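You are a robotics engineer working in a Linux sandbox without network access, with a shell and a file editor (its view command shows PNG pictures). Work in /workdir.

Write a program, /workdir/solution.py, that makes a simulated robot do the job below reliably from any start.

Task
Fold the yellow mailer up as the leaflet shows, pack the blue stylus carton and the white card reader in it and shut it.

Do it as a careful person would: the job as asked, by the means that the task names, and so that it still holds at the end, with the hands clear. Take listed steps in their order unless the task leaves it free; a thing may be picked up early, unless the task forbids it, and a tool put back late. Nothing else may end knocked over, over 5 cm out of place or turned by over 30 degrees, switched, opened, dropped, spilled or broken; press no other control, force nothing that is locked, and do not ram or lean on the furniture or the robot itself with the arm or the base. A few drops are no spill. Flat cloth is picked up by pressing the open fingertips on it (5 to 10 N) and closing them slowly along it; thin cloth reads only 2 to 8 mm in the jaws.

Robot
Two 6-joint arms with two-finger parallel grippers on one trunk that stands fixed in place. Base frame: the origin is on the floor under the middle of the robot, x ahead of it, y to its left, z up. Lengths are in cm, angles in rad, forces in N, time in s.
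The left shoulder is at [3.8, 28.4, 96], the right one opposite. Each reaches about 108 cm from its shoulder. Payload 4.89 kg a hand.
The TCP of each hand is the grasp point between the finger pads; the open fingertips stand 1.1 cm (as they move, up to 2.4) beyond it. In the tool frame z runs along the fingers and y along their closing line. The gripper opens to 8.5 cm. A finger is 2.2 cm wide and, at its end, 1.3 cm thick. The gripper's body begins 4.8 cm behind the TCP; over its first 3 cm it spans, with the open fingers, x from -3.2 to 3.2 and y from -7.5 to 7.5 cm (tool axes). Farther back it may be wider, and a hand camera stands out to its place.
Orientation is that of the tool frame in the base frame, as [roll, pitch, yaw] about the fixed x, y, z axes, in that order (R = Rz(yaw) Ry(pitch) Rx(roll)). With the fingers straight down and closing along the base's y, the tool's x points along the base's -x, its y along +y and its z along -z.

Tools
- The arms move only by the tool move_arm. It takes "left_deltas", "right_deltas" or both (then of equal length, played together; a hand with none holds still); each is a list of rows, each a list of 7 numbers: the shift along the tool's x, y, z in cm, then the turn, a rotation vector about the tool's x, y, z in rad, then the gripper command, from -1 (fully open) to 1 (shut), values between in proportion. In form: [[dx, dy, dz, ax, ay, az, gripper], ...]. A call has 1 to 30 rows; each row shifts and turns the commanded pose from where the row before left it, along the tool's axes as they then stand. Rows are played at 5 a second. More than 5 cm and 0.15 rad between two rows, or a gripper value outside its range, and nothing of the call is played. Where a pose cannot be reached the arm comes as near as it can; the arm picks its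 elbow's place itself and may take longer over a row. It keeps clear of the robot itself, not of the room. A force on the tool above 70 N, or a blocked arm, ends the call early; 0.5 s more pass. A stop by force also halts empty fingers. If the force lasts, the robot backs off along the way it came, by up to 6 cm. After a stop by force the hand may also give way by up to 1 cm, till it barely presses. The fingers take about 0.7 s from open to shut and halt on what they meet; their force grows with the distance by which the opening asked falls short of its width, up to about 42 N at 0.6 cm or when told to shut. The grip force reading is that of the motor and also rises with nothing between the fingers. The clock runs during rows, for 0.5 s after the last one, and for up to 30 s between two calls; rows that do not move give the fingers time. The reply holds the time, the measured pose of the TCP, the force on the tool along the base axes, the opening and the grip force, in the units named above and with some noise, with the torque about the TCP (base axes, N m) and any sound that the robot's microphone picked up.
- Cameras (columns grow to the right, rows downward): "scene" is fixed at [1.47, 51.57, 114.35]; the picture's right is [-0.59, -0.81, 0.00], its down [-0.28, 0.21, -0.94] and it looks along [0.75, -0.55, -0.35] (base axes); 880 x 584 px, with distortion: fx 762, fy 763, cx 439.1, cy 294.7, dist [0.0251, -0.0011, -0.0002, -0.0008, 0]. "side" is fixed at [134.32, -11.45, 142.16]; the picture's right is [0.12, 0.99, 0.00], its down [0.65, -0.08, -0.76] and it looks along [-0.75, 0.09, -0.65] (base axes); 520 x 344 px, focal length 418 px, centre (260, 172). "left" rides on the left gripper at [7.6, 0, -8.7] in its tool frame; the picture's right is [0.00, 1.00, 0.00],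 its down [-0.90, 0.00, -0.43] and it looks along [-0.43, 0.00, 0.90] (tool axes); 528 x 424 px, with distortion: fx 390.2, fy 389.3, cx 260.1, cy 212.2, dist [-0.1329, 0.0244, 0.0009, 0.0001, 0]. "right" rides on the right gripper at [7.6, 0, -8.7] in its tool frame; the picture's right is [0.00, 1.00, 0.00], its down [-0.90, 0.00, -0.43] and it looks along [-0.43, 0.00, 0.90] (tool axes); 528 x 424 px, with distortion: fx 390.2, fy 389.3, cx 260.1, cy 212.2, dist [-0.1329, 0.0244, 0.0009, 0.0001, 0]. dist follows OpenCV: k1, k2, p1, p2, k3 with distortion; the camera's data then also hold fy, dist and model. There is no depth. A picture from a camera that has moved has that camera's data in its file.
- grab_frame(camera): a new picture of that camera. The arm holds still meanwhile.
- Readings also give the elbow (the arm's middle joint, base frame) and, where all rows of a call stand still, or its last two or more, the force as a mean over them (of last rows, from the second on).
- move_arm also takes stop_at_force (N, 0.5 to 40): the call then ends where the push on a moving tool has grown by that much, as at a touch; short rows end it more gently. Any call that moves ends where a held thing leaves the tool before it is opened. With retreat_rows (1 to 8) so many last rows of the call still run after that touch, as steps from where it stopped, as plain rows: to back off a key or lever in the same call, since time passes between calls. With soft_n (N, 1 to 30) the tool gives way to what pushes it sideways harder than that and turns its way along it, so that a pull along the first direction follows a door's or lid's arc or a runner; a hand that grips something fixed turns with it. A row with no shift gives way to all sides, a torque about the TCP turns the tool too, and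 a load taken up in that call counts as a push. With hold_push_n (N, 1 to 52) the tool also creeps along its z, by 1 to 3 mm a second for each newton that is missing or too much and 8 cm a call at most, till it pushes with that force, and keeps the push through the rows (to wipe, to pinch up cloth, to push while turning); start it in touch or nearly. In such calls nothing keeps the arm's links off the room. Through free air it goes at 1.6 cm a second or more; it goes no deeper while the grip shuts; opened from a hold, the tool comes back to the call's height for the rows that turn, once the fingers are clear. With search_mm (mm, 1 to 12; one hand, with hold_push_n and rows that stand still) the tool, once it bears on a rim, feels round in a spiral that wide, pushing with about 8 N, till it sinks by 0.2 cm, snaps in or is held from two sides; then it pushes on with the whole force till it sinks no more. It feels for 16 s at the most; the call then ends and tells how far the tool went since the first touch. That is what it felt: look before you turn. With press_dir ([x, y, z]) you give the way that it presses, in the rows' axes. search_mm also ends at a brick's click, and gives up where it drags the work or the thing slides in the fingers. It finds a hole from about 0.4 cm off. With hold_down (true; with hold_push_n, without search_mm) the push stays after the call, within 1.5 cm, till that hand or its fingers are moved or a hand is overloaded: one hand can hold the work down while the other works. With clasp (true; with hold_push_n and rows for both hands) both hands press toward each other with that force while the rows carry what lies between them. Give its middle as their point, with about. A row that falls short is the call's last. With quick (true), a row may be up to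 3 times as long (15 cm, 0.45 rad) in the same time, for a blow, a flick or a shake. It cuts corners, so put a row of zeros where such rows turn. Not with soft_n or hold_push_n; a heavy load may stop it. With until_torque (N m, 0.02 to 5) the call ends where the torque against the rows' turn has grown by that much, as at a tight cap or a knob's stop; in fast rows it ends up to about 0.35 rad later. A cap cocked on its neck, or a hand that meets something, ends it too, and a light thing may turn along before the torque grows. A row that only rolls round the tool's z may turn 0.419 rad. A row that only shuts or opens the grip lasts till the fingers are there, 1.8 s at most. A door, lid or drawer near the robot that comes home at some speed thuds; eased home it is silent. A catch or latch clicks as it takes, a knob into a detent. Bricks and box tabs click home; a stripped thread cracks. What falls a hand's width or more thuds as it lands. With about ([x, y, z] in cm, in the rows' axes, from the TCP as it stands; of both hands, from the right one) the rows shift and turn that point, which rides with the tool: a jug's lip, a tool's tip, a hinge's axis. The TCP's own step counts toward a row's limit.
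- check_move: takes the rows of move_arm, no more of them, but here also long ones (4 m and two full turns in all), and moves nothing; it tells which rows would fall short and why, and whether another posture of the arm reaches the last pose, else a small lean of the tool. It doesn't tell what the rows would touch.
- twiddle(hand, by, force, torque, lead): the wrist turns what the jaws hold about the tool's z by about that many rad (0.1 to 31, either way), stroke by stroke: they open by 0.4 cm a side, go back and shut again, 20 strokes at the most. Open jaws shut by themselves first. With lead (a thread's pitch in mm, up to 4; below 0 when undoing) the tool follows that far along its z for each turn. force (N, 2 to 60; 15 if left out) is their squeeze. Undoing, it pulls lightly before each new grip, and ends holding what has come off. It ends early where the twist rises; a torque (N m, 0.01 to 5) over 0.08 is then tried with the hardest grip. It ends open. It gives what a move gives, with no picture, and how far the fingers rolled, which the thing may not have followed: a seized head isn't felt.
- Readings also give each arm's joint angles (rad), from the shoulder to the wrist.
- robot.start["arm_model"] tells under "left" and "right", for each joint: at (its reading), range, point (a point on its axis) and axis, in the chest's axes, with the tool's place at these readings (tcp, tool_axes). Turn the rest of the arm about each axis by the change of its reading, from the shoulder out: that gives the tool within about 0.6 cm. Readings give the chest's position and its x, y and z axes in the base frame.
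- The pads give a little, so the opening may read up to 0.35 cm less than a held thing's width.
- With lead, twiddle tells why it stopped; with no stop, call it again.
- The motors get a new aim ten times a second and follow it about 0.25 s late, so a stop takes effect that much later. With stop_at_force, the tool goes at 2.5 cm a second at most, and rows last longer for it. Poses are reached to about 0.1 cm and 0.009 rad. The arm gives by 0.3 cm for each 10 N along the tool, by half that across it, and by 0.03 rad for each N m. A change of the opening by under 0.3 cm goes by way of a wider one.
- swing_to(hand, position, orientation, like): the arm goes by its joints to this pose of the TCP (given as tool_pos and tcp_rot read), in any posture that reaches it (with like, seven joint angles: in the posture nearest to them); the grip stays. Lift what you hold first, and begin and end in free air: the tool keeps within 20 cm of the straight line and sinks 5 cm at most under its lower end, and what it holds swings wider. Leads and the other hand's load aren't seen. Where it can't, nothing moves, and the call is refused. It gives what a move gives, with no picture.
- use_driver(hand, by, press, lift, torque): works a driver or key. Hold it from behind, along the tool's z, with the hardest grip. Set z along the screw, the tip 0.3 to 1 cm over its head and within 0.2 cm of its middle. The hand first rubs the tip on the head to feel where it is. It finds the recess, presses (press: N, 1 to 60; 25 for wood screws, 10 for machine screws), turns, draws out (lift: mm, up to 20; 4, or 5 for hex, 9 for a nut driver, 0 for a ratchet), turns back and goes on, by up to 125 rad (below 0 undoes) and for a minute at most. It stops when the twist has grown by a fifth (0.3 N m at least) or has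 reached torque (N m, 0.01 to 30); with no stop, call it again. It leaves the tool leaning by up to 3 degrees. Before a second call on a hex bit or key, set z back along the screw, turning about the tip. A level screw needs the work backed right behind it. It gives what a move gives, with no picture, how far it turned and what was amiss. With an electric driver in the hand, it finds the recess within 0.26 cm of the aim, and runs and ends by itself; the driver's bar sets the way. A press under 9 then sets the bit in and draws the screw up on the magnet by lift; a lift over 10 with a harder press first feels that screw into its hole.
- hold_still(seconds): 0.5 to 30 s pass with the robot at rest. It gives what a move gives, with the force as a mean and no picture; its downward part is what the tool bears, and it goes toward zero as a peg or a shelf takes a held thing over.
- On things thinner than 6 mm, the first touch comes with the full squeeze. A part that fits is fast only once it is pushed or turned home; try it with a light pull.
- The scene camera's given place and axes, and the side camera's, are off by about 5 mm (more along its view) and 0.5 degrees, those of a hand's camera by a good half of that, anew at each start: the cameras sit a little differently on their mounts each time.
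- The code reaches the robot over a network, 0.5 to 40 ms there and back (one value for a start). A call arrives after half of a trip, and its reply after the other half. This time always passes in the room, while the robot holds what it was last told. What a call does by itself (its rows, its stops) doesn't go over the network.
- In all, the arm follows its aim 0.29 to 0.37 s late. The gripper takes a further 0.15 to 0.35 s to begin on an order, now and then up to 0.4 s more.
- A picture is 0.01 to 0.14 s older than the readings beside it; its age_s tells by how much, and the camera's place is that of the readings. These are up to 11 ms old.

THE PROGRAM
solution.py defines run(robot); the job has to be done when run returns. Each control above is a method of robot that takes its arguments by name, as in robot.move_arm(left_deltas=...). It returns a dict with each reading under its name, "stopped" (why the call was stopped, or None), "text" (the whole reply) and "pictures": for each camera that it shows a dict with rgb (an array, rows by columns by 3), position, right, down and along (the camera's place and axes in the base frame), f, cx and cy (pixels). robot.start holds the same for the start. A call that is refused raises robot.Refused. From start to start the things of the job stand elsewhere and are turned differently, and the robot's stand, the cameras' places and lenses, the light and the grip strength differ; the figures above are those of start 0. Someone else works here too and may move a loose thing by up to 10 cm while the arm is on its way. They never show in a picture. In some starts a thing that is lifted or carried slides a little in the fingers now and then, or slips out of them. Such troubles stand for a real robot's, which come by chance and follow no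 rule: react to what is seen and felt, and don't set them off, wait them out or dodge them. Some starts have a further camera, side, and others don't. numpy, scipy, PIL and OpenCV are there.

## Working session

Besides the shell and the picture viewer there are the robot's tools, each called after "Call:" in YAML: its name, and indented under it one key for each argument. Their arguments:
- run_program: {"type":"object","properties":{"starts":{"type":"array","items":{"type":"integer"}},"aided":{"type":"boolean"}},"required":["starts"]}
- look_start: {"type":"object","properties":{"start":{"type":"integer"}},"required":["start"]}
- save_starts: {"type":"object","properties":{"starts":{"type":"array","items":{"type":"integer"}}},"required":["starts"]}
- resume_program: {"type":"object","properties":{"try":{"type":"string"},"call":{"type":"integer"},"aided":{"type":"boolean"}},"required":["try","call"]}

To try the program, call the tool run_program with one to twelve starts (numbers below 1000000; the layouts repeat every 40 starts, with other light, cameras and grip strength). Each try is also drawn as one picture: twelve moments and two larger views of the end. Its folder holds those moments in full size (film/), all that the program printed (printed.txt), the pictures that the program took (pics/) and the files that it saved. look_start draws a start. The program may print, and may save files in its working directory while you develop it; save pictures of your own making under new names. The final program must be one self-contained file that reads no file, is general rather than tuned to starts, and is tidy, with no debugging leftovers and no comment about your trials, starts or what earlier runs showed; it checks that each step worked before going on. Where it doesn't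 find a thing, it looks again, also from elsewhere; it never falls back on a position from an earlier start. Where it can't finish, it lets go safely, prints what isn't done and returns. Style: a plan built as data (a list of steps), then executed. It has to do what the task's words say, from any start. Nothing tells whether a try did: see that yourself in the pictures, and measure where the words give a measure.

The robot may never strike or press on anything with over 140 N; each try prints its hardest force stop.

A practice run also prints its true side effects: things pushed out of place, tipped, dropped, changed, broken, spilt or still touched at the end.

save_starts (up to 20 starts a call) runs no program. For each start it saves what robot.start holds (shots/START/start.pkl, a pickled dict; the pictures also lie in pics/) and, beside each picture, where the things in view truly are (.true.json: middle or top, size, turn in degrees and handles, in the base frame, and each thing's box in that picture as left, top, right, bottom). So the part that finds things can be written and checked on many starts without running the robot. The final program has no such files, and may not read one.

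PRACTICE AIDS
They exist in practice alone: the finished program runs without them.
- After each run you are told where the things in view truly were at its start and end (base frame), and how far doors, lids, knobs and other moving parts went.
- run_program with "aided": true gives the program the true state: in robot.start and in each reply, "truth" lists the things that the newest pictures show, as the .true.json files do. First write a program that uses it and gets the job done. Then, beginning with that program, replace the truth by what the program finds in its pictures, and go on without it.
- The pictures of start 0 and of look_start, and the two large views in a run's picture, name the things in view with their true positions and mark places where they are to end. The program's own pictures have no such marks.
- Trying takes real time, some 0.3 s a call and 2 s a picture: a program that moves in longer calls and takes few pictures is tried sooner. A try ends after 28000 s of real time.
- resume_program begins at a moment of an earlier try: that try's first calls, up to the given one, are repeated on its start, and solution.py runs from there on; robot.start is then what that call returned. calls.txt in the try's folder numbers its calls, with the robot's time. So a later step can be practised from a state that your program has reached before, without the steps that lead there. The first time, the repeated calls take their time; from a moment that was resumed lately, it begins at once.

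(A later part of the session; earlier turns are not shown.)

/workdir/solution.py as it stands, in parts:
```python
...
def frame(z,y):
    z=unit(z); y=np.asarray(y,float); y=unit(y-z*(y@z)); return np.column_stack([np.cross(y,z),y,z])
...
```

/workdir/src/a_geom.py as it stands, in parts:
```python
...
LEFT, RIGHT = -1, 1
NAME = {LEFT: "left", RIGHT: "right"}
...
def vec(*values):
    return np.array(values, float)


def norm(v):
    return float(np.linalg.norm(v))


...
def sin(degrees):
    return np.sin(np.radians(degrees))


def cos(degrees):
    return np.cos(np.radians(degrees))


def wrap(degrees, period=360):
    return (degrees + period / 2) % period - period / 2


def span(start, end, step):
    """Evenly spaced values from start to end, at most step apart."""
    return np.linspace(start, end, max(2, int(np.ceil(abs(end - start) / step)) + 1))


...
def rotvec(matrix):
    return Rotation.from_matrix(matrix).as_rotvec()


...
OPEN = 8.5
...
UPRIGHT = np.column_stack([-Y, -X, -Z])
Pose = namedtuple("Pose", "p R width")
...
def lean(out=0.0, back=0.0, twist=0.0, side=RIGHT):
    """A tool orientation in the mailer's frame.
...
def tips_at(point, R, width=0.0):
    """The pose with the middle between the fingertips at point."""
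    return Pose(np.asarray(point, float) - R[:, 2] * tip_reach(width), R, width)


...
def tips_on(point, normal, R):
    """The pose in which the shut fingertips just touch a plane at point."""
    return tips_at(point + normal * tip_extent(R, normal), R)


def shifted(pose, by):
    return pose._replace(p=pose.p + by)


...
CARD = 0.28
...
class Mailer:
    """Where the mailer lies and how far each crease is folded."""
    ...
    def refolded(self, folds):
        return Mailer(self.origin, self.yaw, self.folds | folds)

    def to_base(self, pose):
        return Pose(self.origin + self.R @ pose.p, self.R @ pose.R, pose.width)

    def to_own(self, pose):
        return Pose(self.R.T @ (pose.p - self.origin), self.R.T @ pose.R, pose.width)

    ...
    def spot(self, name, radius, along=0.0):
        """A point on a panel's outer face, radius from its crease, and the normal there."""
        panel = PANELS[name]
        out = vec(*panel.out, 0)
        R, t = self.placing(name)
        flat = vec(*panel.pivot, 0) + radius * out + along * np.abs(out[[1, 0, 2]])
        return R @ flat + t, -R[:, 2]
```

```bash
cd /workdir; cat > src/b_rig.py <<'E'


# ---------------------------------------------------------------- moving the arms

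FAST, BRISK, SLOW, CREEP = 4.0, 1.5, 0.7, 0.2  # cm a row
ROWS_A_CALL = 30


def between(a, b, share):
    """The pose part of the way from a to b, with the fingertips on a straight line."""
    R = a.R @ Rotation.from_rotvec(share * rotvec(a.R.T @ b.R)).as_matrix()
    tip = (1 - share) * (a.p + 2 * a.R[:, 2]) + share * (b.p + 2 * b.R[:, 2])
    return Pose(tip - 2 * R[:, 2], R, (1 - share) * a.width + share * b.width)


class Rig:
    """Both arms, driven by poses in the base frame."""

    def __init__(self, robot):
        self.robot = robot
        self.reading = robot.start
        self.aim = {side: self.pose(side) for side in NAME}

    def pose(self, side):
        name = NAME[side]
        R = Rotation.from_euler("xyz", self.reading[name + "_tcp_rot"]).as_matrix()
        return Pose(vec(*self.reading[name + "_tool_pos"]), R, self.reading[name + "_width"])

    def force(self, side):
        return vec(*self.reading[NAME[side] + "_ft_force"])

    def adopt(self, side):
        """Takes the measured pose of a hand that nothing loads as its commanded pose."""
        self.aim[side] = self.pose(side)._replace(width=self.aim[side].width)

    def row_to(self, side, pose):
        aim = self.aim[side]
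        self.aim[side] = pose
        grip = float(np.clip(1 - 2 * pose.width / OPEN, -1, 1))
        return [*(aim.R.T @ (pose.p - aim.p)).tolist(), *rotvec(aim.R.T @ pose.R).tolist(), grip]

    def play(self, paths, speed, **options):
        """Moves along lists of poses, one for each hand; gives why it stopped, or None."""
        swing = min(0.14, 0.04 + 0.05 * speed)
        at = dict(self.aim)
        steps = []
        for goals in zip(*paths.values()):
            goals = dict(zip(paths, goals))
            count = max(int(np.ceil(max(norm(goal.p - at[side].p) / speed,
                                        norm(rotvec(at[side].R.T @ goal.R)) / swing, 1e-6)))
                        for side, goal in goals.items())
            steps += [{side: between(at[side], goal, (i + 1) / count) for side, goal in goals.items()}
                      for i in range(count)]
            at |= goals
        for first in range(0, len(steps), ROWS_A_CALL):
            rows = {NAME[side] + "_deltas": [self.row_to(side, step[side])
                                             for step in steps[first:first + ROWS_A_CALL]]
                    for side in paths}
            self.reading = self.robot.move_arm(**rows, **options)
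            if self.reading["stopped"]:
                for side in paths:
                    self.adopt(side)
                return self.reading["stopped"]
        return None

    def travel(self, paths, speed=FAST):
        """Moves through free air and comes to rest."""
        stopped = self.play({side: path + path[-1:] * 2 for side, path in paths.items()}, speed)
        missed = max(norm(self.pose(side).p - path[-1].p) for side, path in paths.items())
        for side in paths:
            self.adopt(side)
        return stopped is None and missed < 2.5

    def feel(self, side, goal, force, speed=CREEP):
        """Moves toward goal until it meets this force; tells whether it did."""
        return self.play({side: [goal]}, speed, stop_at_force=force) is not None

    def push_down(self, side, force):
        """Builds up a downward push and keeps it."""
        aim = self.aim[side]
        self.play({side: [aim] * 4}, CREEP, hold_push_n=force, hold_down=True,
                  press_dir=(aim.R.T @ -Z).tolist())
        self.adopt(side)

    def picture(self, camera):
        return self.robot.grab_frame(camera=camera)["pictures"][camera]
E
cat > src/dev_truth.py <<'E'


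np.set_printoptions(precision=2,suppress=True,linewidth=170)
TN={'front wall':'front','back wall':'back','lid':'lid','tuck flap':'tuck'}
for _s in NAME:
    for _a,_b in(('front ear',)*2,('back ear',)*2,('outer wall','outer'),('wall top','top'),('inner wall','inner'),('lid wing','wing')): TN[NAME[_s]+' '+_a]=(_b,_s)
def nm(n): return n if isinstance(n,str) else ''.join(w[0] if ' ' in n[0] else w for w in n[0].split())+'LR'[n[1]>0]
class Spy:
    def __init__(s,robot):
        s.r=robot; s.start=robot.start; s.Refused=robot.Refused; s.T={}; s.fresh=set(); s.n=0; s.take(robot.start)
    def take(s,rep):
        if rep.get('truth'):
            s.fresh=set()
            for t in rep['truth']:
                k=t['name'].replace('yellow mailer ',''); s.T[k]=t; s.fresh.add(k)
        for l in rep.get('text','').split('\n'):
            if ('left' in l or 'right' in l or 'ound' in l) and not l.startswith(('left_','right_')) and 'joints allow' not in l and 'as much as was asked' not in l: print('   !',s.n,l[:220])
            elif l and ':' not in l and l!='taken': print('   !',s.n,l[:220])
        return rep
    def __getattr__(s,k):
        f=getattr(s.r,k)
        def g(**kw):
            s.n+=1; return s.take(f(**kw))
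        return g
    def mailer(s):
        t=s.T['yellow mailer']
        return Mailer([*t['centre'][:2],74.0],t['yaw'],{v:s.T[k]['now'] for k,v in TN.items() if k in s.T})
    def show(s,tag=''):
        t=s.T['yellow mailer']
        print(f'#{s.n}',tag,' '.join(f"{nm(v)}={s.T[k]['now']:.0f}{'' if k in s.fresh else '?'}" for k,v in TN.items() if k in s.T and abs(s.T[k]['now'])>1.5),'@',*t['centre'],t['yaw'],t['tilt'])
E
cat > dev/job1.py <<'E'


READY={side:tips_at((-9,-4,20),UPRIGHT)._replace(p=vec(side*19,-7,22)) for side in NAME}
class Job:
    def __init__(self,robot):
        self.spy=Spy(robot); self.rig=Rig(self.spy); self.look()
    def look(self):
        self.rig.picture('scene'); self.rig.picture('side'); self.mailer=self.spy.mailer()
    def show(self,tag,*sides):
        self.spy.show(tag+' '+' '.join(f'F{NAME[s][0]}={self.mailer.R.T@self.rig.force(s)}' for s in sides))
    def base(self,path): return [self.mailer.to_base(p) for p in path]
    def own(self,side): return self.mailer.to_own(self.rig.pose(side))
    def travel(self,side,*path,speed=FAST):
        if not self.rig.travel({side:self.base(path)},speed): print('   travel missed',self.own(side).p,path[-1].p)
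    def stroke(self,side,path,speed=SLOW,**kw): return self.rig.play({side:self.base(path)},speed,**kw)
    def trace(self,side,path,every,speed=SLOW):
        for i in range(0,len(path),every):
            self.stroke(side,path[i:i+every],speed); self.show(f'  {i}',side)
    def rest(self,side):
        p=self.own(side); self.travel(side,p._replace(p=p.p-p.R[:,2]*0+Z*max(0,14-p.p[2]),width=self.rig.aim[side].width),READY[side])
    def hold(self,side,point,R,width,force=30):
        drop=abs(R[2,0])*1.1+abs(R[2,1])*(width/2+.75)
        P=tips_at(vec(*point,CARD+drop),R,width)
        self.travel(side,shifted(P,14*Z),shifted(P,0.8*Z))
        if not self.rig.feel(side,self.mailer.to_base(shifted(P,-.8*Z)),3): print('   no touch')
        dz=self.own(side).p[2]-P.p[2]
        self.rig.push_down(side,force); self.show(f'hold dz={dz:.2f}',side)
    def let_go(self,side):
        p=self.own(side)._replace(width=self.rig.aim[side].width)
        self.travel(side,shifted(p,4*Z),speed=BRISK); self.rest(side)
    def slide(self,origin,yaw):
        m=self.mailer; g=Mailer(origin,yaw); d=wrap(yaw-m.yaw)
        tw=wrap(-d/2-(m.yaw+90),180)
        self.hold(LEFT,(0,2),lean(0,0,tw),OPEN,10); P=self.own(LEFT)._replace(width=OPEN)
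        self.rig.play({LEFT:[g.to_base(P)]},1.0); self.mailer=g; self.let_go(LEFT); self.look(); self.show('slid')
    def raise_path(self,name,along,start,edge,L,pre,top,R0,R1,r_end):
        pass
    def front(self):
        self.hold(LEFT,(-1,2.8),lean(0,25,0),OPEN,30); self.mailer=self.spy.mailer()
        R=lean(); U=3.2; L=5.7
        at=lambda r,z,R=R: tips_on(vec(U,-5.15-r,z),-Y,R)
        self.travel(RIGHT,at(L+1,12),at(L+1,1.0)); self.travel(RIGHT,at(L+1,0.03),speed=SLOW)
        self.rig.feel(RIGHT,self.mailer.to_base(at(L-1,0.03)),3); r0=-5.15-self.own(RIGHT).p[1]-1.1; self.show(f'edge {r0:.2f}',RIGHT)
        path=[at(r0-.55,.03)]*2+[at(r0-L+(L-.55)*cos(a),.03+(L-.35)*sin(a)) for a in span(0,50,4)]
        path+=[at(r,4.1) for r in span(2.6,0,.7)]
        m=self.mailer
        path+=[tips_on(*m.refolded({'front':a}).spot('front',4.2,U),lean(8*(a-90)/60,-30*min(1,(a-90)/30))) for a in span(95,147,5)]
        self.trace(RIGHT,path+path[-1:],8)
        self.stroke(RIGHT,[tips_on(*m.refolded({'front':a}).spot('front',4.2,U),lean(8,-30)) for a in span(140,70,10)],BRISK); self.show('free')
        self.rest(RIGHT); self.let_go(LEFT); self.look(); self.show('front')
    def back(self):
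        self.hold(RIGHT,(13.5,0),lean(40,0,90),5.0,30); self.mailer=m=self.spy.mailer()
        R=lean(); U=3.0; L=20.95
        at=lambda r,z,R=R: tips_on(vec(U,5.15+r,z),Y,R)
        self.travel(LEFT,READY[LEFT]._replace(p=vec(-12,18,22)),at(L+1,12),at(L+1,1.0)); self.travel(LEFT,at(L+1,0.03),speed=SLOW)
        self.rig.feel(LEFT,m.to_base(at(L-1,0.03)),3); r0=self.own(LEFT).p[1]-5.15-1.1; self.show(f'edge {r0:.2f}',LEFT)
        path=[at(r0-.3,.03)]*2+[at(r0-L+(L-.4)*cos(a),.03+(L-.4)*sin(a)) for a in span(0,55,2)]
        path+=[at(r,16.9) for r in span(10.5,0,1)]
        path+=[tips_on(*m.refolded({'back':a}).spot('lid',np.interp(a,(90,120),(10.9,7)),np.interp(a,(90,120),(U,0))),lean(10,np.interp(a,(90,100,145),(0,15,-10)),0,LEFT)) for a in span(93,150,3)]
        self.trace(LEFT,path+path[-1:],7,1.0)
        self.stroke(LEFT,[tips_on(*m.refolded({'back':a}).spot('lid',7,0),lean(10,np.interp(a,(70,150),(35,-10)),0,LEFT)) for a in span(145,70,5)],BRISK); self.show('free')
        self.travel(LEFT,shifted(self.own(LEFT),vec(-20,0,5))); self.rest(LEFT); self.let_go(RIGHT); self.look(); self.show('back')
E
cat > dev/mk.sh <<'E'
#!/bin/bash
cd /workdir; cat src/a_geom.py src/b_rig.py src/dev_truth.py "$@" > solution.py; python3 -c "import ast;ast.parse(open('solution.py').read())"
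E
chmod +x dev/mk.sh; cat > dev/r.py <<'E'
def run(robot):
    j=Job(robot)
    j.slide((61,13.5,74),-84)
    j.front()
    j.back()
E
dev/mk.sh dev/job1.py dev/r.py
```

```text
(no output)
```

Call:
run_program:
  starts: [5]
  aided: true

```text
start 5: the program ran to its end; ended at 102 s after 50 calls; force stops 0; side effects: none; picture: runs/010_start5/film.png
truly, at the start (base frame, cm): yellow mailer middle [63.9, 6.0, 74.1], turned -26.0 degrees; blue stylus carton middle [102.6, -7.3, 74.8], turned -114.0 degrees; yellow mailer inside top [64.1, 6.3, 74.3], turned -26.0 degrees; white card reader middle [87.1, 9.8, 74.8], turned -92.0 degrees; yellow mailer right front ear middle [70.0, -5.9, 74.1], turned to -0.0 degrees (shut 90.0, open 0.0); yellow mailer front wall middle [60.4, -1.2, 74.1], turned to 0.0 degrees (shut 90.0, open 0.0); yellow mailer right outer wall middle [74.4, 0.8, 74.1], turned to -0.0 degrees (shut 90.0, open 0.0); yellow mailer right wall top middle [77.3, -0.7, 74.1], turned to -0.0 degrees (shut 90.0, open 0.0); yellow mailer right inner wall middle [80.2, -2.0, 74.1], turned to -0.0 degrees (shut 90.0, open 0.0); yellow mailer left lid wing middle [62.1, 24.6, 74.1], turned to 0.0 degrees (shut 90.0, open 0.0); yellow mailer tuck flap middle [74.2, 27.0, 74.1], turned to -0.0 degrees (shut 90.0, open 0.0); yellow mailer left front ear middle [50.8, 3.6, 74.1], turned to -0.0 degrees (shut 90.0, open 0.0); yellow mailer lid middle [70.9, 20.3, 74.1], turned to -0.0 degrees (shut 90.0, open 0.0); magnifying glass middle [66.5, -56.6, 82.9], turned -131.0 degrees; yellow mailer left back ear middle [57.7, 17.8, 74.1], turned to 0.0 degrees (shut 90.0, open 0.0); yellow mailer right back ear middle [77.0, 8.3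, 74.1], turned to 0.0 degrees (shut 90.0, open 0.0)
truly, at the end (base frame, cm): yellow mailer middle [61.8, 9.8, 74.2], turned -37.0 degrees; blue stylus carton middle [102.6, -7.3, 74.8], turned -114.0 degrees; yellow mailer inside top [62.0, 10.1, 74.3], turned -37.0 degrees; white card reader middle [87.1, 9.8, 74.8], turned -92.0 degrees; yellow mailer left front ear middle [49.6, 11.4, 76.8], turned to -0.8 degrees (shut 90.0, open 0.0); yellow mailer right front ear middle [66.9, -1.4, 76.8], turned to -0.8 degrees (shut 90.0, open 0.0); yellow mailer left inner wall middle [47.2, 20.6, 74.2], turned to -0.0 degrees (shut 90.0, open 0.0); yellow mailer left wall top middle [49.7, 18.7, 74.2], turned to -0.0 degrees (shut 90.0, open 0.0); yellow mailer right inner wall middle [76.4, -1.0, 74.2], turned to 0.0 degrees (shut 90.0, open 0.0); yellow mailer right wall top middle [73.8, 0.9, 74.2], turned to 1.3 degrees (shut 90.0, open 0.0); yellow mailer left outer wall middle [52.3, 16.8, 74.2], turned to 0.0 degrees (shut 90.0, open 0.0); yellow mailer right outer wall middle [71.2, 2.8, 74.2], turned to -0.0 degrees (shut 90.0, open 0.0); yellow mailer front wall middle [58.2, 5.0, 76.9], turned to 73.9 degrees (shut 90.0, open 0.0); yellow mailer left back ear middle [57.9, 22.5, 74.2], turned to 0.3 degrees (shut 90.0, open 0.0); yellow mailer right back ear middle [75.1, 9.7, 74.2], turned to 0.1 degrees (shut 90.0, open 0.0); yellow mailer back wall middle [66.6, 16.3, 74.2], turned to 0.0 degrees (shut 90.0, open 0.0)
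truly, parts that move: yellow mailer right front ear turns from 90 (shut) to 0 (open) degrees: -0 at the start, -11.9 to -0 on the way, -0.8 at the end; yellow mailer front wall turns from 90 (shut) to 0 (open) degrees: 0 at the start, 0 to 140.8 on the way, 73.9 at the end; yellow mailer right outer wall turns from 90 (shut) to 0 (open) degrees: -0 at the start, -0.2 to 0.2 on the way, -0 at the end; yellow mailer right wall top turns from 90 (shut) to 0 (open) degrees: -0 at the start, -0 to 1.6 on the way, 1.3 at the end; yellow mailer right inner wall turns from 90 (shut) to 0 (open) degrees: -0 at the start, -0 to -0 on the way, 0 at the end; yellow mailer left lid wing turns from 90 (shut) to 0 (open) degrees: 0 at the start, 0 to 0.1 on the way, 0.1 at the end; yellow mailer tuck flap turns from 90 (shut) to 0 (open) degrees: -0 at the start, -0 to -0 on the way, -0 at the end; yellow mailer left front ear turns from 90 (shut) to 0 (open) degrees: -0 at the start, -11.9 to -0 on the way, -0.8 at the end
#5 hold dz=-0.03 Fl=[-2.9   0.25 10.2 ]  @ 63.9 6.0 74.1 -26.0 0
#10 slid   @ 61.5 9.6 74.2 -37.0 0
#13 hold dz=-0.01 Fl=[-3.83 -3.39 28.2 ]  @ 61.5 9.6 74.1 -37.0 0
#16 edge 5.80 Fr=[-0.06 -0.42  0.1 ]  @ 61.5 9.6 74.1 -37.0 0
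#17   0 Fr=[  3.27 -11.31  -1.7 ] front=14 @ 61.6 9.7 74.2 -37.0 0
#18   8 Fr=[  0.2  -10.24   5.6 ] front=45 @ 61.7 9.8 74.1 -37.0 0
#19   16 Fr=[-3.2   0.59 19.2 ] front=99 @ 61.7 9.8 74.1 -37.0 0
#20   24 Fr=[-0.33 -5.38  3.2 ] front=137 feL=-4 feR=-4 @ 61.7 9.8 74.1 -37.0 0
#21   32 Fr=[-0.86 -7.16  4.5 ] front=141 feL=-12 feR=-12 @ 61.7 9.8 74.1 -37.0 0
#22 free  front=74 @ 61.7 9.8 74.1 -37.0 0
#27 front  front=74 @ 61.7 9.8 74.2 -37.0 0
#30 hold dz=-0.01 Fr=[-5.71 -4.05 28.4 ] front=74 @ 61.7 9.8 74.2 -37.0 0
#33 edge 21.57 Fl=[ 0.12 -0.66  1.1 ] front=74 @ 61.7 9.8 74.2 -37.0 0
#34   0 Fl=[-1.14  0.02  0.1 ] front=74 @ 61.7 9.8 74.2 -37.0 0
#35   7 Fl=[-0.86 -0.52  1.5 ] front=74 @ 61.7 9.8 74.2 -37.0 0
#36   14 Fl=[ 0.1 -0.3 -0.8] front=74 @ 61.7 9.8 74.2 -37.0 0
#37   21 Fl=[ 0.64 -0.02  0.  ] front=74 topR=2 @ 61.7 9.8 74.2 -37.0 0
#38   28 Fl=[-0.02 -0.14  0.4 ] front=74 topR=2 @ 61.8 9.8 74.2 -37.0 0
#39   35 Fl=[-0.12 -0.34 -0.4 ] front=74 topR=2 @ 61.8 9.8 74.2 -37.0 0
#40   42 Fl=[0.16 0.62 0.4 ] front=74 topR=2 @ 61.8 9.8 74.2 -37.0 0
#41   49 Fl=[-0.06 -0.92 -0.4 ] front=74 topR=2 @ 61.8 9.8 74.2 -37.0 0
#42   56 Fl=[ 1.   0.5 -0.6] front=74 topR=2 @ 61.8 9.8 74.2 -37.0 0
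#43   63 Fl=[-0.82 -0.24  0.3 ] front=74 topR=2 @ 61.8 9.8 74.2 -37.0 0
#44 free  front=74 topR=2 @ 61.8 9.8 74.2 -37.0 0
   ! 47 stopped in row 4 (right hand): the held thing left the tool; the commanded pose is now the measured one
   travel missed [14.91  0.13  3.48] [14.97  0.17  6.51]
#50 back  front=74 @ 61.8 9.8 74.2 -37.0 0
```

```bash
cd /workdir
python3 - <<'E'
s=open('src/b_rig.py').read()
s=s.replace('''        stopped = self.play({side: path + path[-1:] * 2 for side, path in paths.items()}, speed)
''','''        stopped = self.play({side: path + path[-1:] * 2 for side, path in paths.items()}, speed)
        if stopped and "left the tool" in stopped:
            stopped = self.play({side: path[-1:] * 3 for side, path in paths.items()}, speed)
''')
open('src/b_rig.py','w').write(s)
s=open('dev/job1.py').read()
s=s.replace("tw=wrap(-d/2-(m.yaw+90),180)\n        self.hold(LEFT,(0,2),lean(0,0,tw),OPEN,10)","tw=90 if abs(wrap(90+m.yaw+90+d/2))<90 else -90\n        self.hold(RIGHT,(11.7,0),lean(0,0,tw),OPEN,10)")
s=s.replace("P=self.own(LEFT)._replace(width=OPEN)\n        self.rig.play({LEFT:[g.to_base(P)]},1.0); self.mailer=g; self.let_go(LEFT)","P=self.own(RIGHT)._replace(width=OPEN)\n        self.rig.play({RIGHT:[Mailer(m.origin+(g.origin-m.origin)*f,m.yaw+d*f).to_base(P) for f in np.linspace(0,1,10)]},1.0); self.show('sl',RIGHT); self.mailer=g; self.let_go(RIGHT)")
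open('dev/job1.py','w').write(s)
E
cat > dev/r.py <<'E'
def run(robot):
    j=Job(robot)
    j.slide((61,13.5,74),-84)
    j.hold(LEFT,(-1,2.8),lean(0,25,0),OPEN,30); j.mailer=m=j.spy.mailer()
    R=lean(); U=3.2; L=5.7
    at=lambda r,z,R=R: tips_on(vec(U,-5.15-r,z),-Y,R)
    j.travel(RIGHT,at(L+1,12),at(L+1,1.0)); j.travel(RIGHT,at(L+.5,0.1),speed=SLOW)
    j.stroke(RIGHT,[at(L-.55,-.05)]*4,.3); j.show('pre',RIGHT)
    j.stroke(RIGHT,[at((L-.55)*cos(a),(L-.35)*sin(a)) for a in span(0,50,4)]+[at(r,4.1) for r in span(2.6,0,.7)]+[at(0,4.1)]*2); j.show('90',RIGHT)
    P=lambda a: tips_on(*m.refolded({'front':a}).spot('front',4.2,U),lean(8,np.interp(a,(40,90,120,170),(-45,-30,-30,-25))))
    a0=90
    for top,wait in((120,0),(120,0),(120,15),(147,0),(147,15),(160,0),(172,0),(185,0),(185,10)):
        j.stroke(RIGHT,[P(a) for a in span(a0,top,8)]+[P(top)]*3)
        if wait: j.rig.reading=j.spy.hold_still(seconds=wait)
        j.show(f'held {top} {wait}',RIGHT); a0=40
        j.stroke(RIGHT,[P(a) for a in span(top,40,12)],BRISK); j.show('   free')
    j.rest(RIGHT); j.let_go(LEFT)
E
dev/mk.sh dev/job1.py dev/r.py
```

```text
(no output)
```

Call:
run_program:
  starts: [5]
  aided: true

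```text
start 5: the program ran to its end; ended at 164 s after 43 calls; force stops 0; side effects: none; picture: runs/011_start5/film.png
truly, at the start (base frame, cm): yellow mailer middle [63.9, 6.0, 74.1], turned -26.0 degrees; blue stylus carton middle [102.6, -7.3, 74.8], turned -114.0 degrees; yellow mailer inside top [64.1, 6.3, 74.3], turned -26.0 degrees; white card reader middle [87.1, 9.8, 74.8], turned -92.0 degrees; yellow mailer right front ear middle [70.0, -5.9, 74.1], turned to -0.0 degrees (shut 90.0, open 0.0); yellow mailer front wall middle [60.4, -1.2, 74.1], turned to 0.0 degrees (shut 90.0, open 0.0); yellow mailer right outer wall middle [74.4, 0.8, 74.1], turned to -0.0 degrees (shut 90.0, open 0.0); yellow mailer right wall top middle [77.3, -0.7, 74.1], turned to -0.0 degrees (shut 90.0, open 0.0); yellow mailer right inner wall middle [80.2, -2.0, 74.1], turned to -0.0 degrees (shut 90.0, open 0.0); yellow mailer left lid wing middle [62.1, 24.6, 74.1], turned to 0.0 degrees (shut 90.0, open 0.0); yellow mailer tuck flap middle [74.2, 27.0, 74.1], turned to -0.0 degrees (shut 90.0, open 0.0); yellow mailer left front ear middle [50.8, 3.6, 74.1], turned to -0.0 degrees (shut 90.0, open 0.0); yellow mailer lid middle [70.9, 20.3, 74.1], turned to -0.0 degrees (shut 90.0, open 0.0); magnifying glass middle [66.5, -56.6, 82.9], turned -131.0 degrees; yellow mailer left back ear middle [57.7, 17.8, 74.1], turned to 0.0 degrees (shut 90.0, open 0.0); yellow mailer right back ear middle [77.0, 8.3, 74.1], turned to 0.0 degrees (shut 90.0, open 0.0)
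truly, at the end (base frame, cm): yellow mailer middle [60.8, 11.3, 74.2], turned -65.0 degrees; blue stylus carton middle [102.6, -7.3, 74.8], turned -114.0 degrees; yellow mailer inside top [61.2, 11.5, 74.3], turned -65.0 degrees; white card reader middle [87.1, 9.8, 74.8], turned -92.0 degrees; yellow mailer left inner wall middle [53.0, 27.7, 74.2], turned to -0.0 degrees (shut 90.0, open 0.0); yellow mailer right inner wall middle [68.6, -5.0, 74.2], turned to -0.0 degrees (shut 90.0, open 0.0); yellow mailer left wall top middle [54.4, 24.9, 74.2], turned to -0.0 degrees (shut 90.0, open 0.0); yellow mailer left front ear middle [49.1, 17.6, 74.2], turned to 0.0 degrees (shut 90.0, open 0.0); yellow mailer right wall top middle [67.3, -2.2, 74.2], turned to 0.2 degrees (shut 90.0, open 0.0); yellow mailer right front ear middle [58.3, -1.8, 74.2], turned to 0.1 degrees (shut 90.0, open 0.0); yellow mailer left outer wall middle [55.8, 21.9, 74.2], turned to 0.1 degrees (shut 90.0, open 0.0); yellow mailer right outer wall middle [65.9, 0.7, 74.2], turned to 0.2 degrees (shut 90.0, open 0.0); yellow mailer left back ear middle [63.3, 24.4, 74.2], turned to 0.1 degrees (shut 90.0, open 0.0); yellow mailer right back ear middle [72.6, 5.0, 74.2], turned to 0.1 degrees (shut 90.0, open 0.0); yellow mailer front wall middle [53.6, 7.9, 74.2], turned to -0.0 degrees (shut 90.0, open 0.0); yellow mailer back wall middle [68.1, 14.8, 74.2], turned to 0.1 degrees (shut 90.0, open 0.0)
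truly, parts that move: yellow mailer right front ear turns from 90 (shut) to 0 (open) degrees: -0 at the start, -0 to 0.1 on the way, 0.1 at the end; yellow mailer front wall turns from 90 (shut) to 0 (open) degrees: 0 at the start, 0 to 0 on the way, -0 at the end; yellow mailer right outer wall turns from 90 (shut) to 0 (open) degrees: -0 at the start, -0 to 0.2 on the way, 0.2 at the end; yellow mailer right wall top turns from 90 (shut) to 0 (open) degrees: -0 at the start, -0 to 0.3 on the way, 0.2 at the end; yellow mailer right inner wall turns from 90 (shut) to 0 (open) degrees: -0 at the start, -0 to -0 on the way, -0 at the end; yellow mailer left lid wing turns from 90 (shut) to 0 (open) degrees: 0 at the start, 0 to 0 on the way, 0 at the end; yellow mailer tuck flap turns from 90 (shut) to 0 (open) degrees: -0 at the start, -0 to -0 on the way, -0 at the end; yellow mailer left front ear turns from 90 (shut) to 0 (open) degrees: -0 at the start, -0 to -0 on the way, 0 at the end
#5 hold dz=-0.05 Fr=[-2.26 -2.21 10.1 ]  @ 63.9 6.0 74.1 -26.0 0
#6 sl Fr=[ 3.11 -1.6   8.7 ]  @ 60.6 11.3 74.1 -65.0 0
   ! 7 stopped in row 3 (right hand): the held thing left the tool; the commanded pose is now the measured one
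#11 slid   @ 60.5 11.3 74.2 -65.0 0
#14 hold dz=-0.01 Fl=[-4.53 -7.6  29.6 ]  @ 60.5 11.3 74.1 -65.0 0
#17 pre Fr=[  2.04 -10.77   1.  ]  @ 60.8 11.4 74.1 -64.0 0
#18 90 Fr=[-0.33 -0.95  0.4 ]  @ 60.8 11.4 74.1 -64.0 0
#19 held 120 0 Fr=[-0.32  0.26  0.7 ]  @ 60.8 11.4 74.1 -64.0 0
#20    free   @ 60.8 11.4 74.1 -64.0 0
#21 held 120 0 Fr=[-0.33  0.48 -0.3 ]  @ 60.8 11.4 74.1 -64.0 0
#22    free   @ 60.8 11.4 74.1 -64.0 0
#24 held 120 15 Fr=[-0.19 -1.35  0.2 ]  @ 60.8 11.4 74.1 -64.0 0
#25    free   @ 60.8 11.4 74.1 -64.0 0
#26 held 147 0 Fr=[-0.15  0.62  0.2 ]  @ 60.8 11.4 74.1 -64.0 0
#27    free   @ 60.8 11.4 74.1 -64.0 0
#29 held 147 15 Fr=[-0.32  0.26 -0.6 ]  @ 60.8 11.3 74.1 -64.0 0
#30    free   @ 60.8 11.3 74.1 -64.0 0
#31 held 160 0 Fr=[-0.69  0.65 -0.1 ]  @ 60.8 11.3 74.1 -64.0 0
#32    free   @ 60.8 11.3 74.1 -64.0 0
#34 held 172 0 Fr=[-0.43 -0.68 -0.1 ]  @ 60.8 11.3 74.1 -64.0 0
#35    free   @ 60.8 11.3 74.1 -64.0 0
#36 held 185 0 Fr=[-0.9  -1.46  4.7 ]  @ 60.8 11.3 74.1 -64.0 0
#37    free   @ 60.8 11.3 74.1 -64.0 0
#39 held 185 10 Fr=[ 1.22 -2.11  5.4 ]  @ 60.8 11.3 74.1 -64.0 0
#40    free   @ 60.8 11.3 74.1 -64.0 0
```

```bash
cd /workdir; cat > dev/r.py <<'E'
def run(robot):
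    j=Job(robot); m=j.mailer
    U=3.2; L=5.7
    for name,R,pre in(('x',lean(),.55),('x',lean(),1.0),('y',lean(0,0,90),.55),('y',lean(0,0,90),1.0),('x-8',lean(0,-3,0),1.0)):
        ext=1.1 if name[0]=='x' else .75
        at=lambda r,z: tips_at(vec(U,-5.15-r-ext,z),R)
        j.travel(RIGHT,shifted(j.own(RIGHT),-2*Y),at(L+2.5,2),at(L+.5,0.1),speed=BRISK); j.mailer=j.spy.mailer()
        print(name,pre)
        for a in(0,1.5,3,5,8,12):
            j.stroke(RIGHT,[at((L-pre)*cos(a),(L-.2)*sin(a))]*3,.3); p=j.own(RIGHT); tip=p.p+p.R[:,2]*2.41
            print(f'  {a} F',m.R.T@j.rig.force(RIGHT),'tip',tip[1:],'ang',j.spy.T['front wall']['now'],j.spy.T['yellow mailer']['centre'][0])
        j.stroke(RIGHT,[at(L+2,1.1)]); j.show('free')
        j.travel(RIGHT,at(L+2,3),at(L-1.5,3),speed=BRISK); j.stroke(RIGHT,[at(L-1.5,0.1),at(L-1.5,2)],.5); j.show('flat')
E
dev/mk.sh dev/job1.py dev/r.py
```

```text
(no output)
```

Call:
resume_program:
  try: "runs/011_start5"
  call: 16
  aided: true

```text
start 5: the program ran to its end; ended at 122 s after 52 calls; force stops 0; side effects: mailer is still touched; picture: runs/012_start5/film.png
truly, at the start (base frame, cm): yellow mailer middle [63.9, 6.0, 74.1], turned -26.0 degrees; blue stylus carton middle [102.6, -7.3, 74.8], turned -114.0 degrees; yellow mailer inside top [64.1, 6.3, 74.3], turned -26.0 degrees; white card reader middle [87.1, 9.8, 74.8], turned -92.0 degrees; yellow mailer right front ear middle [70.0, -5.9, 74.1], turned to -0.0 degrees (shut 90.0, open 0.0); yellow mailer front wall middle [60.4, -1.2, 74.1], turned to 0.0 degrees (shut 90.0, open 0.0); yellow mailer right outer wall middle [74.4, 0.8, 74.1], turned to -0.0 degrees (shut 90.0, open 0.0); yellow mailer right wall top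 middle [77.3, -0.7, 74.1], turned to -0.0 degrees (shut 90.0, open 0.0); yellow mailer right inner wall middle [80.2, -2.0, 74.1], turned to -0.0 degrees (shut 90.0, open 0.0); yellow mailer left lid wing middle [62.1, 24.6, 74.1], turned to 0.0 degrees (shut 90.0, open 0.0); yellow mailer tuck flap middle [74.2, 27.0, 74.1], turned to -0.0 degrees (shut 90.0, open 0.0); yellow mailer left front ear middle [50.8, 3.6, 74.1], turned to -0.0 degrees (shut 90.0, open 0.0); yellow mailer lid middle [70.9, 20.3, 74.1], turned to -0.0 degrees (shut 90.0, open 0.0); magnifying glass middle [66.5, -56.6, 82.9], turned -131.0 degrees; yellow mailer left back ear middle [57.7, 17.8, 74.1], turned to 0.0 degrees (shut 90.0, open 0.0); yellow mailer right back ear middle [77.0, 8.3, 74.1], turned to 0.0 degrees (shut 90.0, open 0.0)
truly, at the end (base frame, cm): yellow mailer middle [61.4, 11.5, 74.1], turned -61.0 degrees; blue stylus carton middle [102.6, -7.3, 74.8], turned -114.0 degrees; yellow mailer inside top [61.7, 11.7, 74.3], turned -61.0 degrees; white card reader middle [87.1, 9.8, 74.8], turned -92.0 degrees; yellow mailer back wall middle [68.4, 15.4, 74.2], turned to 0.2 degrees (shut 90.0, open 0.0); yellow mailer front wall middle [54.4, 7.6, 74.2], turned to -0.0 degrees (shut 90.0, open 0.0); yellow mailer right front ear middle [59.7, -1.8, 74.2], turned to 0.3 degrees (shut 90.0, open 0.0); yellow mailer left back ear middle [63.1, 24.7, 74.2], turned to 0.1 degrees (shut 90.0, open 0.0); yellow mailer left outer wall middle [55.7, 21.8, 74.2], turned to 0.0 degrees (shut 90.0, open 0.0); yellow mailer right back ear middle [73.5, 5.9, 74.2], turned to 0.1 degrees (shut 90.0, open 0.0); yellow mailer lid middle [75.3, 19.2, 74.2], turned to -0.2 degrees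 (shut 90.0, open 0.0); yellow mailer right outer wall middle [67.1, 1.2, 74.2], turned to 0.8 degrees (shut 90.0, open 0.0); yellow mailer left front ear middle [49.3, 17.0, 74.2], turned to 0.0 degrees (shut 90.0, open 0.0); yellow mailer left wall top middle [54.1, 24.6, 74.2], turned to -0.0 degrees (shut 90.0, open 0.0); yellow mailer left lid wing middle [70.6, 27.8, 74.2], turned to 0.0 degrees (shut 90.0, open 0.0); yellow mailer right wall top middle [68.6, -1.6, 74.2], turned to 0.2 degrees (shut 90.0, open 0.0)
truly, parts that move: yellow mailer right front ear turns from 90 (shut) to 0 (open) degrees: -0 at the start, -0 to 0.3 on the way, 0.3 at the end; yellow mailer front wall turns from 90 (shut) to 0 (open) degrees: 0 at the start, 0 to 9.4 on the way, -0 at the end; yellow mailer right outer wall turns from 90 (shut) to 0 (open) degrees: -0 at the start, -0 to 0.8 on the way, 0.8 at the end; yellow mailer right wall top turns from 90 (shut) to 0 (open) degrees: -0 at the start, -0 to 0.3 on the way, 0.2 at the end; yellow mailer right inner wall turns from 90 (shut) to 0 (open) degrees: -0 at the start, -0 to -0 on the way, -0 at the end; yellow mailer left lid wing turns from 90 (shut) to 0 (open) degrees: 0 at the start, 0 to 0 on the way, 0 at the end; yellow mailer tuck flap turns from 90 (shut) to 0 (open) degrees: -0 at the start, -0 to -0 on the way, -0 at the end; yellow mailer left front ear turns from 90 (shut) to 0 (open) degrees: -0 at the start, -0 to -0 on the way, 0 at the end
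x 0.55
  0 F [  2.22 -11.65   2.8 ] tip [-11.83  -0.02] ang 0.0 60.6
  1.5 F [ 2.05 -8.12 -0.6 ] tip [-11.81  -0.02] ang 0.1 60.6
  3 F [ 2.46 -8.65 -0.6 ] tip [-11.79   0.05] ang 0.6 60.6
  5 F [ 2.31 -7.36 -0.7 ] tip [-11.75   0.24] ang 2.6 60.6
  8 F [  2.89 -11.42  -1.1 ] tip [-11.76   0.47] ang 4.7 60.6
  12 F [ 1.15 -8.13 -1.7 ] tip [-11.67   0.8 ] ang 7.9 60.7
#10 free   @ 60.7 11.3 74.1 -64.0 0
#12 flat   @ 60.7 11.3 74.1 -64.0 0
x 1.0
  0 F [  3.84 -21.79   4.6 ] tip [-11.63   0.  ] ang -0.0 61.0
  1.5 F [  4.57 -18.47   2.8 ] tip [-11.62   0.  ] ang -0.0 61.0
  3 F [  3.85 -18.34  -0.3 ] tip [-11.61   0.01] ang 0.1 61.0
  5 F [  6.64 -19.93   0.1 ] tip [-11.59   0.22] ang 2.0 61.1
  8 F [  4.27 -19.99   0.  ] tip [-11.51   0.51] ang 5.0 61.1
  12 F [  4.03 -18.43   0.8 ] tip [-11.4    0.95] ang 9.4 61.1
#20 free   @ 61.1 11.5 74.1 -63.0 0
#22 flat   @ 61.1 11.5 74.1 -63.0 0
y 0.55
  0 F [-1.07 -5.15  6.  ] tip [-11.12   0.24] ang -0.0 61.1
  1.5 F [-0.76 -4.97  3.6 ] tip [-11.12   0.25] ang -0.0 61.1
  3 F [-0.49 -0.32  0.4 ] tip [-10.93   0.31] ang -0.0 61.1
  5 F [ 0.32 -0.27  0.  ] tip [-10.89   0.52] ang -0.0 61.1
  8 F [0.21 0.9  0.3 ] tip [-10.93   0.75] ang -0.0 61.1
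  12 F [ 0.   -0.45 -0.9 ] tip [-10.85   1.14] ang -0.0 61.1
#30 free   @ 61.0 11.4 74.1 -63.0 0
#32 flat   @ 61.0 11.4 74.1 -63.0 0
y 1.0
  0 F [ 0.37 -1.52  5.3 ] tip [-10.65   0.26] ang -0.0 61.0
  1.5 F [ 0.07 -2.15  3.2 ] tip [-10.65   0.26] ang -0.0 61.0
  3 F [ 0.13  0.49 -0.7 ] tip [-10.55   0.29] ang -0.0 61.0
  5 F [-0.5   1.25 -0.4 ] tip [-10.57   0.55] ang -0.0 61.0
  8 F [-0.18 -0.14 -0.9 ] tip [-10.62   0.76] ang -0.0 61.0
  12 F [ 0.31  0.41 -0.1 ] tip [-10.54   1.24] ang -0.0 61.0
#40 free   @ 61.0 11.4 74.1 -63.0 0
#42 flat   @ 61.0 11.4 74.1 -63.0 0
x-8 1.0
  0 F [  4.54 -20.8    4.7 ] tip [-11.6    0.06] ang -0.0 61.3
  1.5 F [  4.98 -19.9    2.9 ] tip [-11.59   0.06] ang -0.0 61.3
  3 F [  3.94 -18.16  -0.1 ] tip [-11.57   0.06] ang -0.0 61.4
  5 F [  4.78 -17.8    0.  ] tip [-11.54   0.26] ang 2.1 61.4
  8 F [  4.29 -18.12  -0.1 ] tip [-11.47   0.54] ang 4.8 61.4
  12 F [  6.25 -17.29  -0.2 ] tip [-11.41   0.91] ang 8.4 61.4
#50 free   @ 61.4 11.5 74.1 -61.0 0
#52 flat   @ 61.4 11.5 74.1 -61.0 0
```

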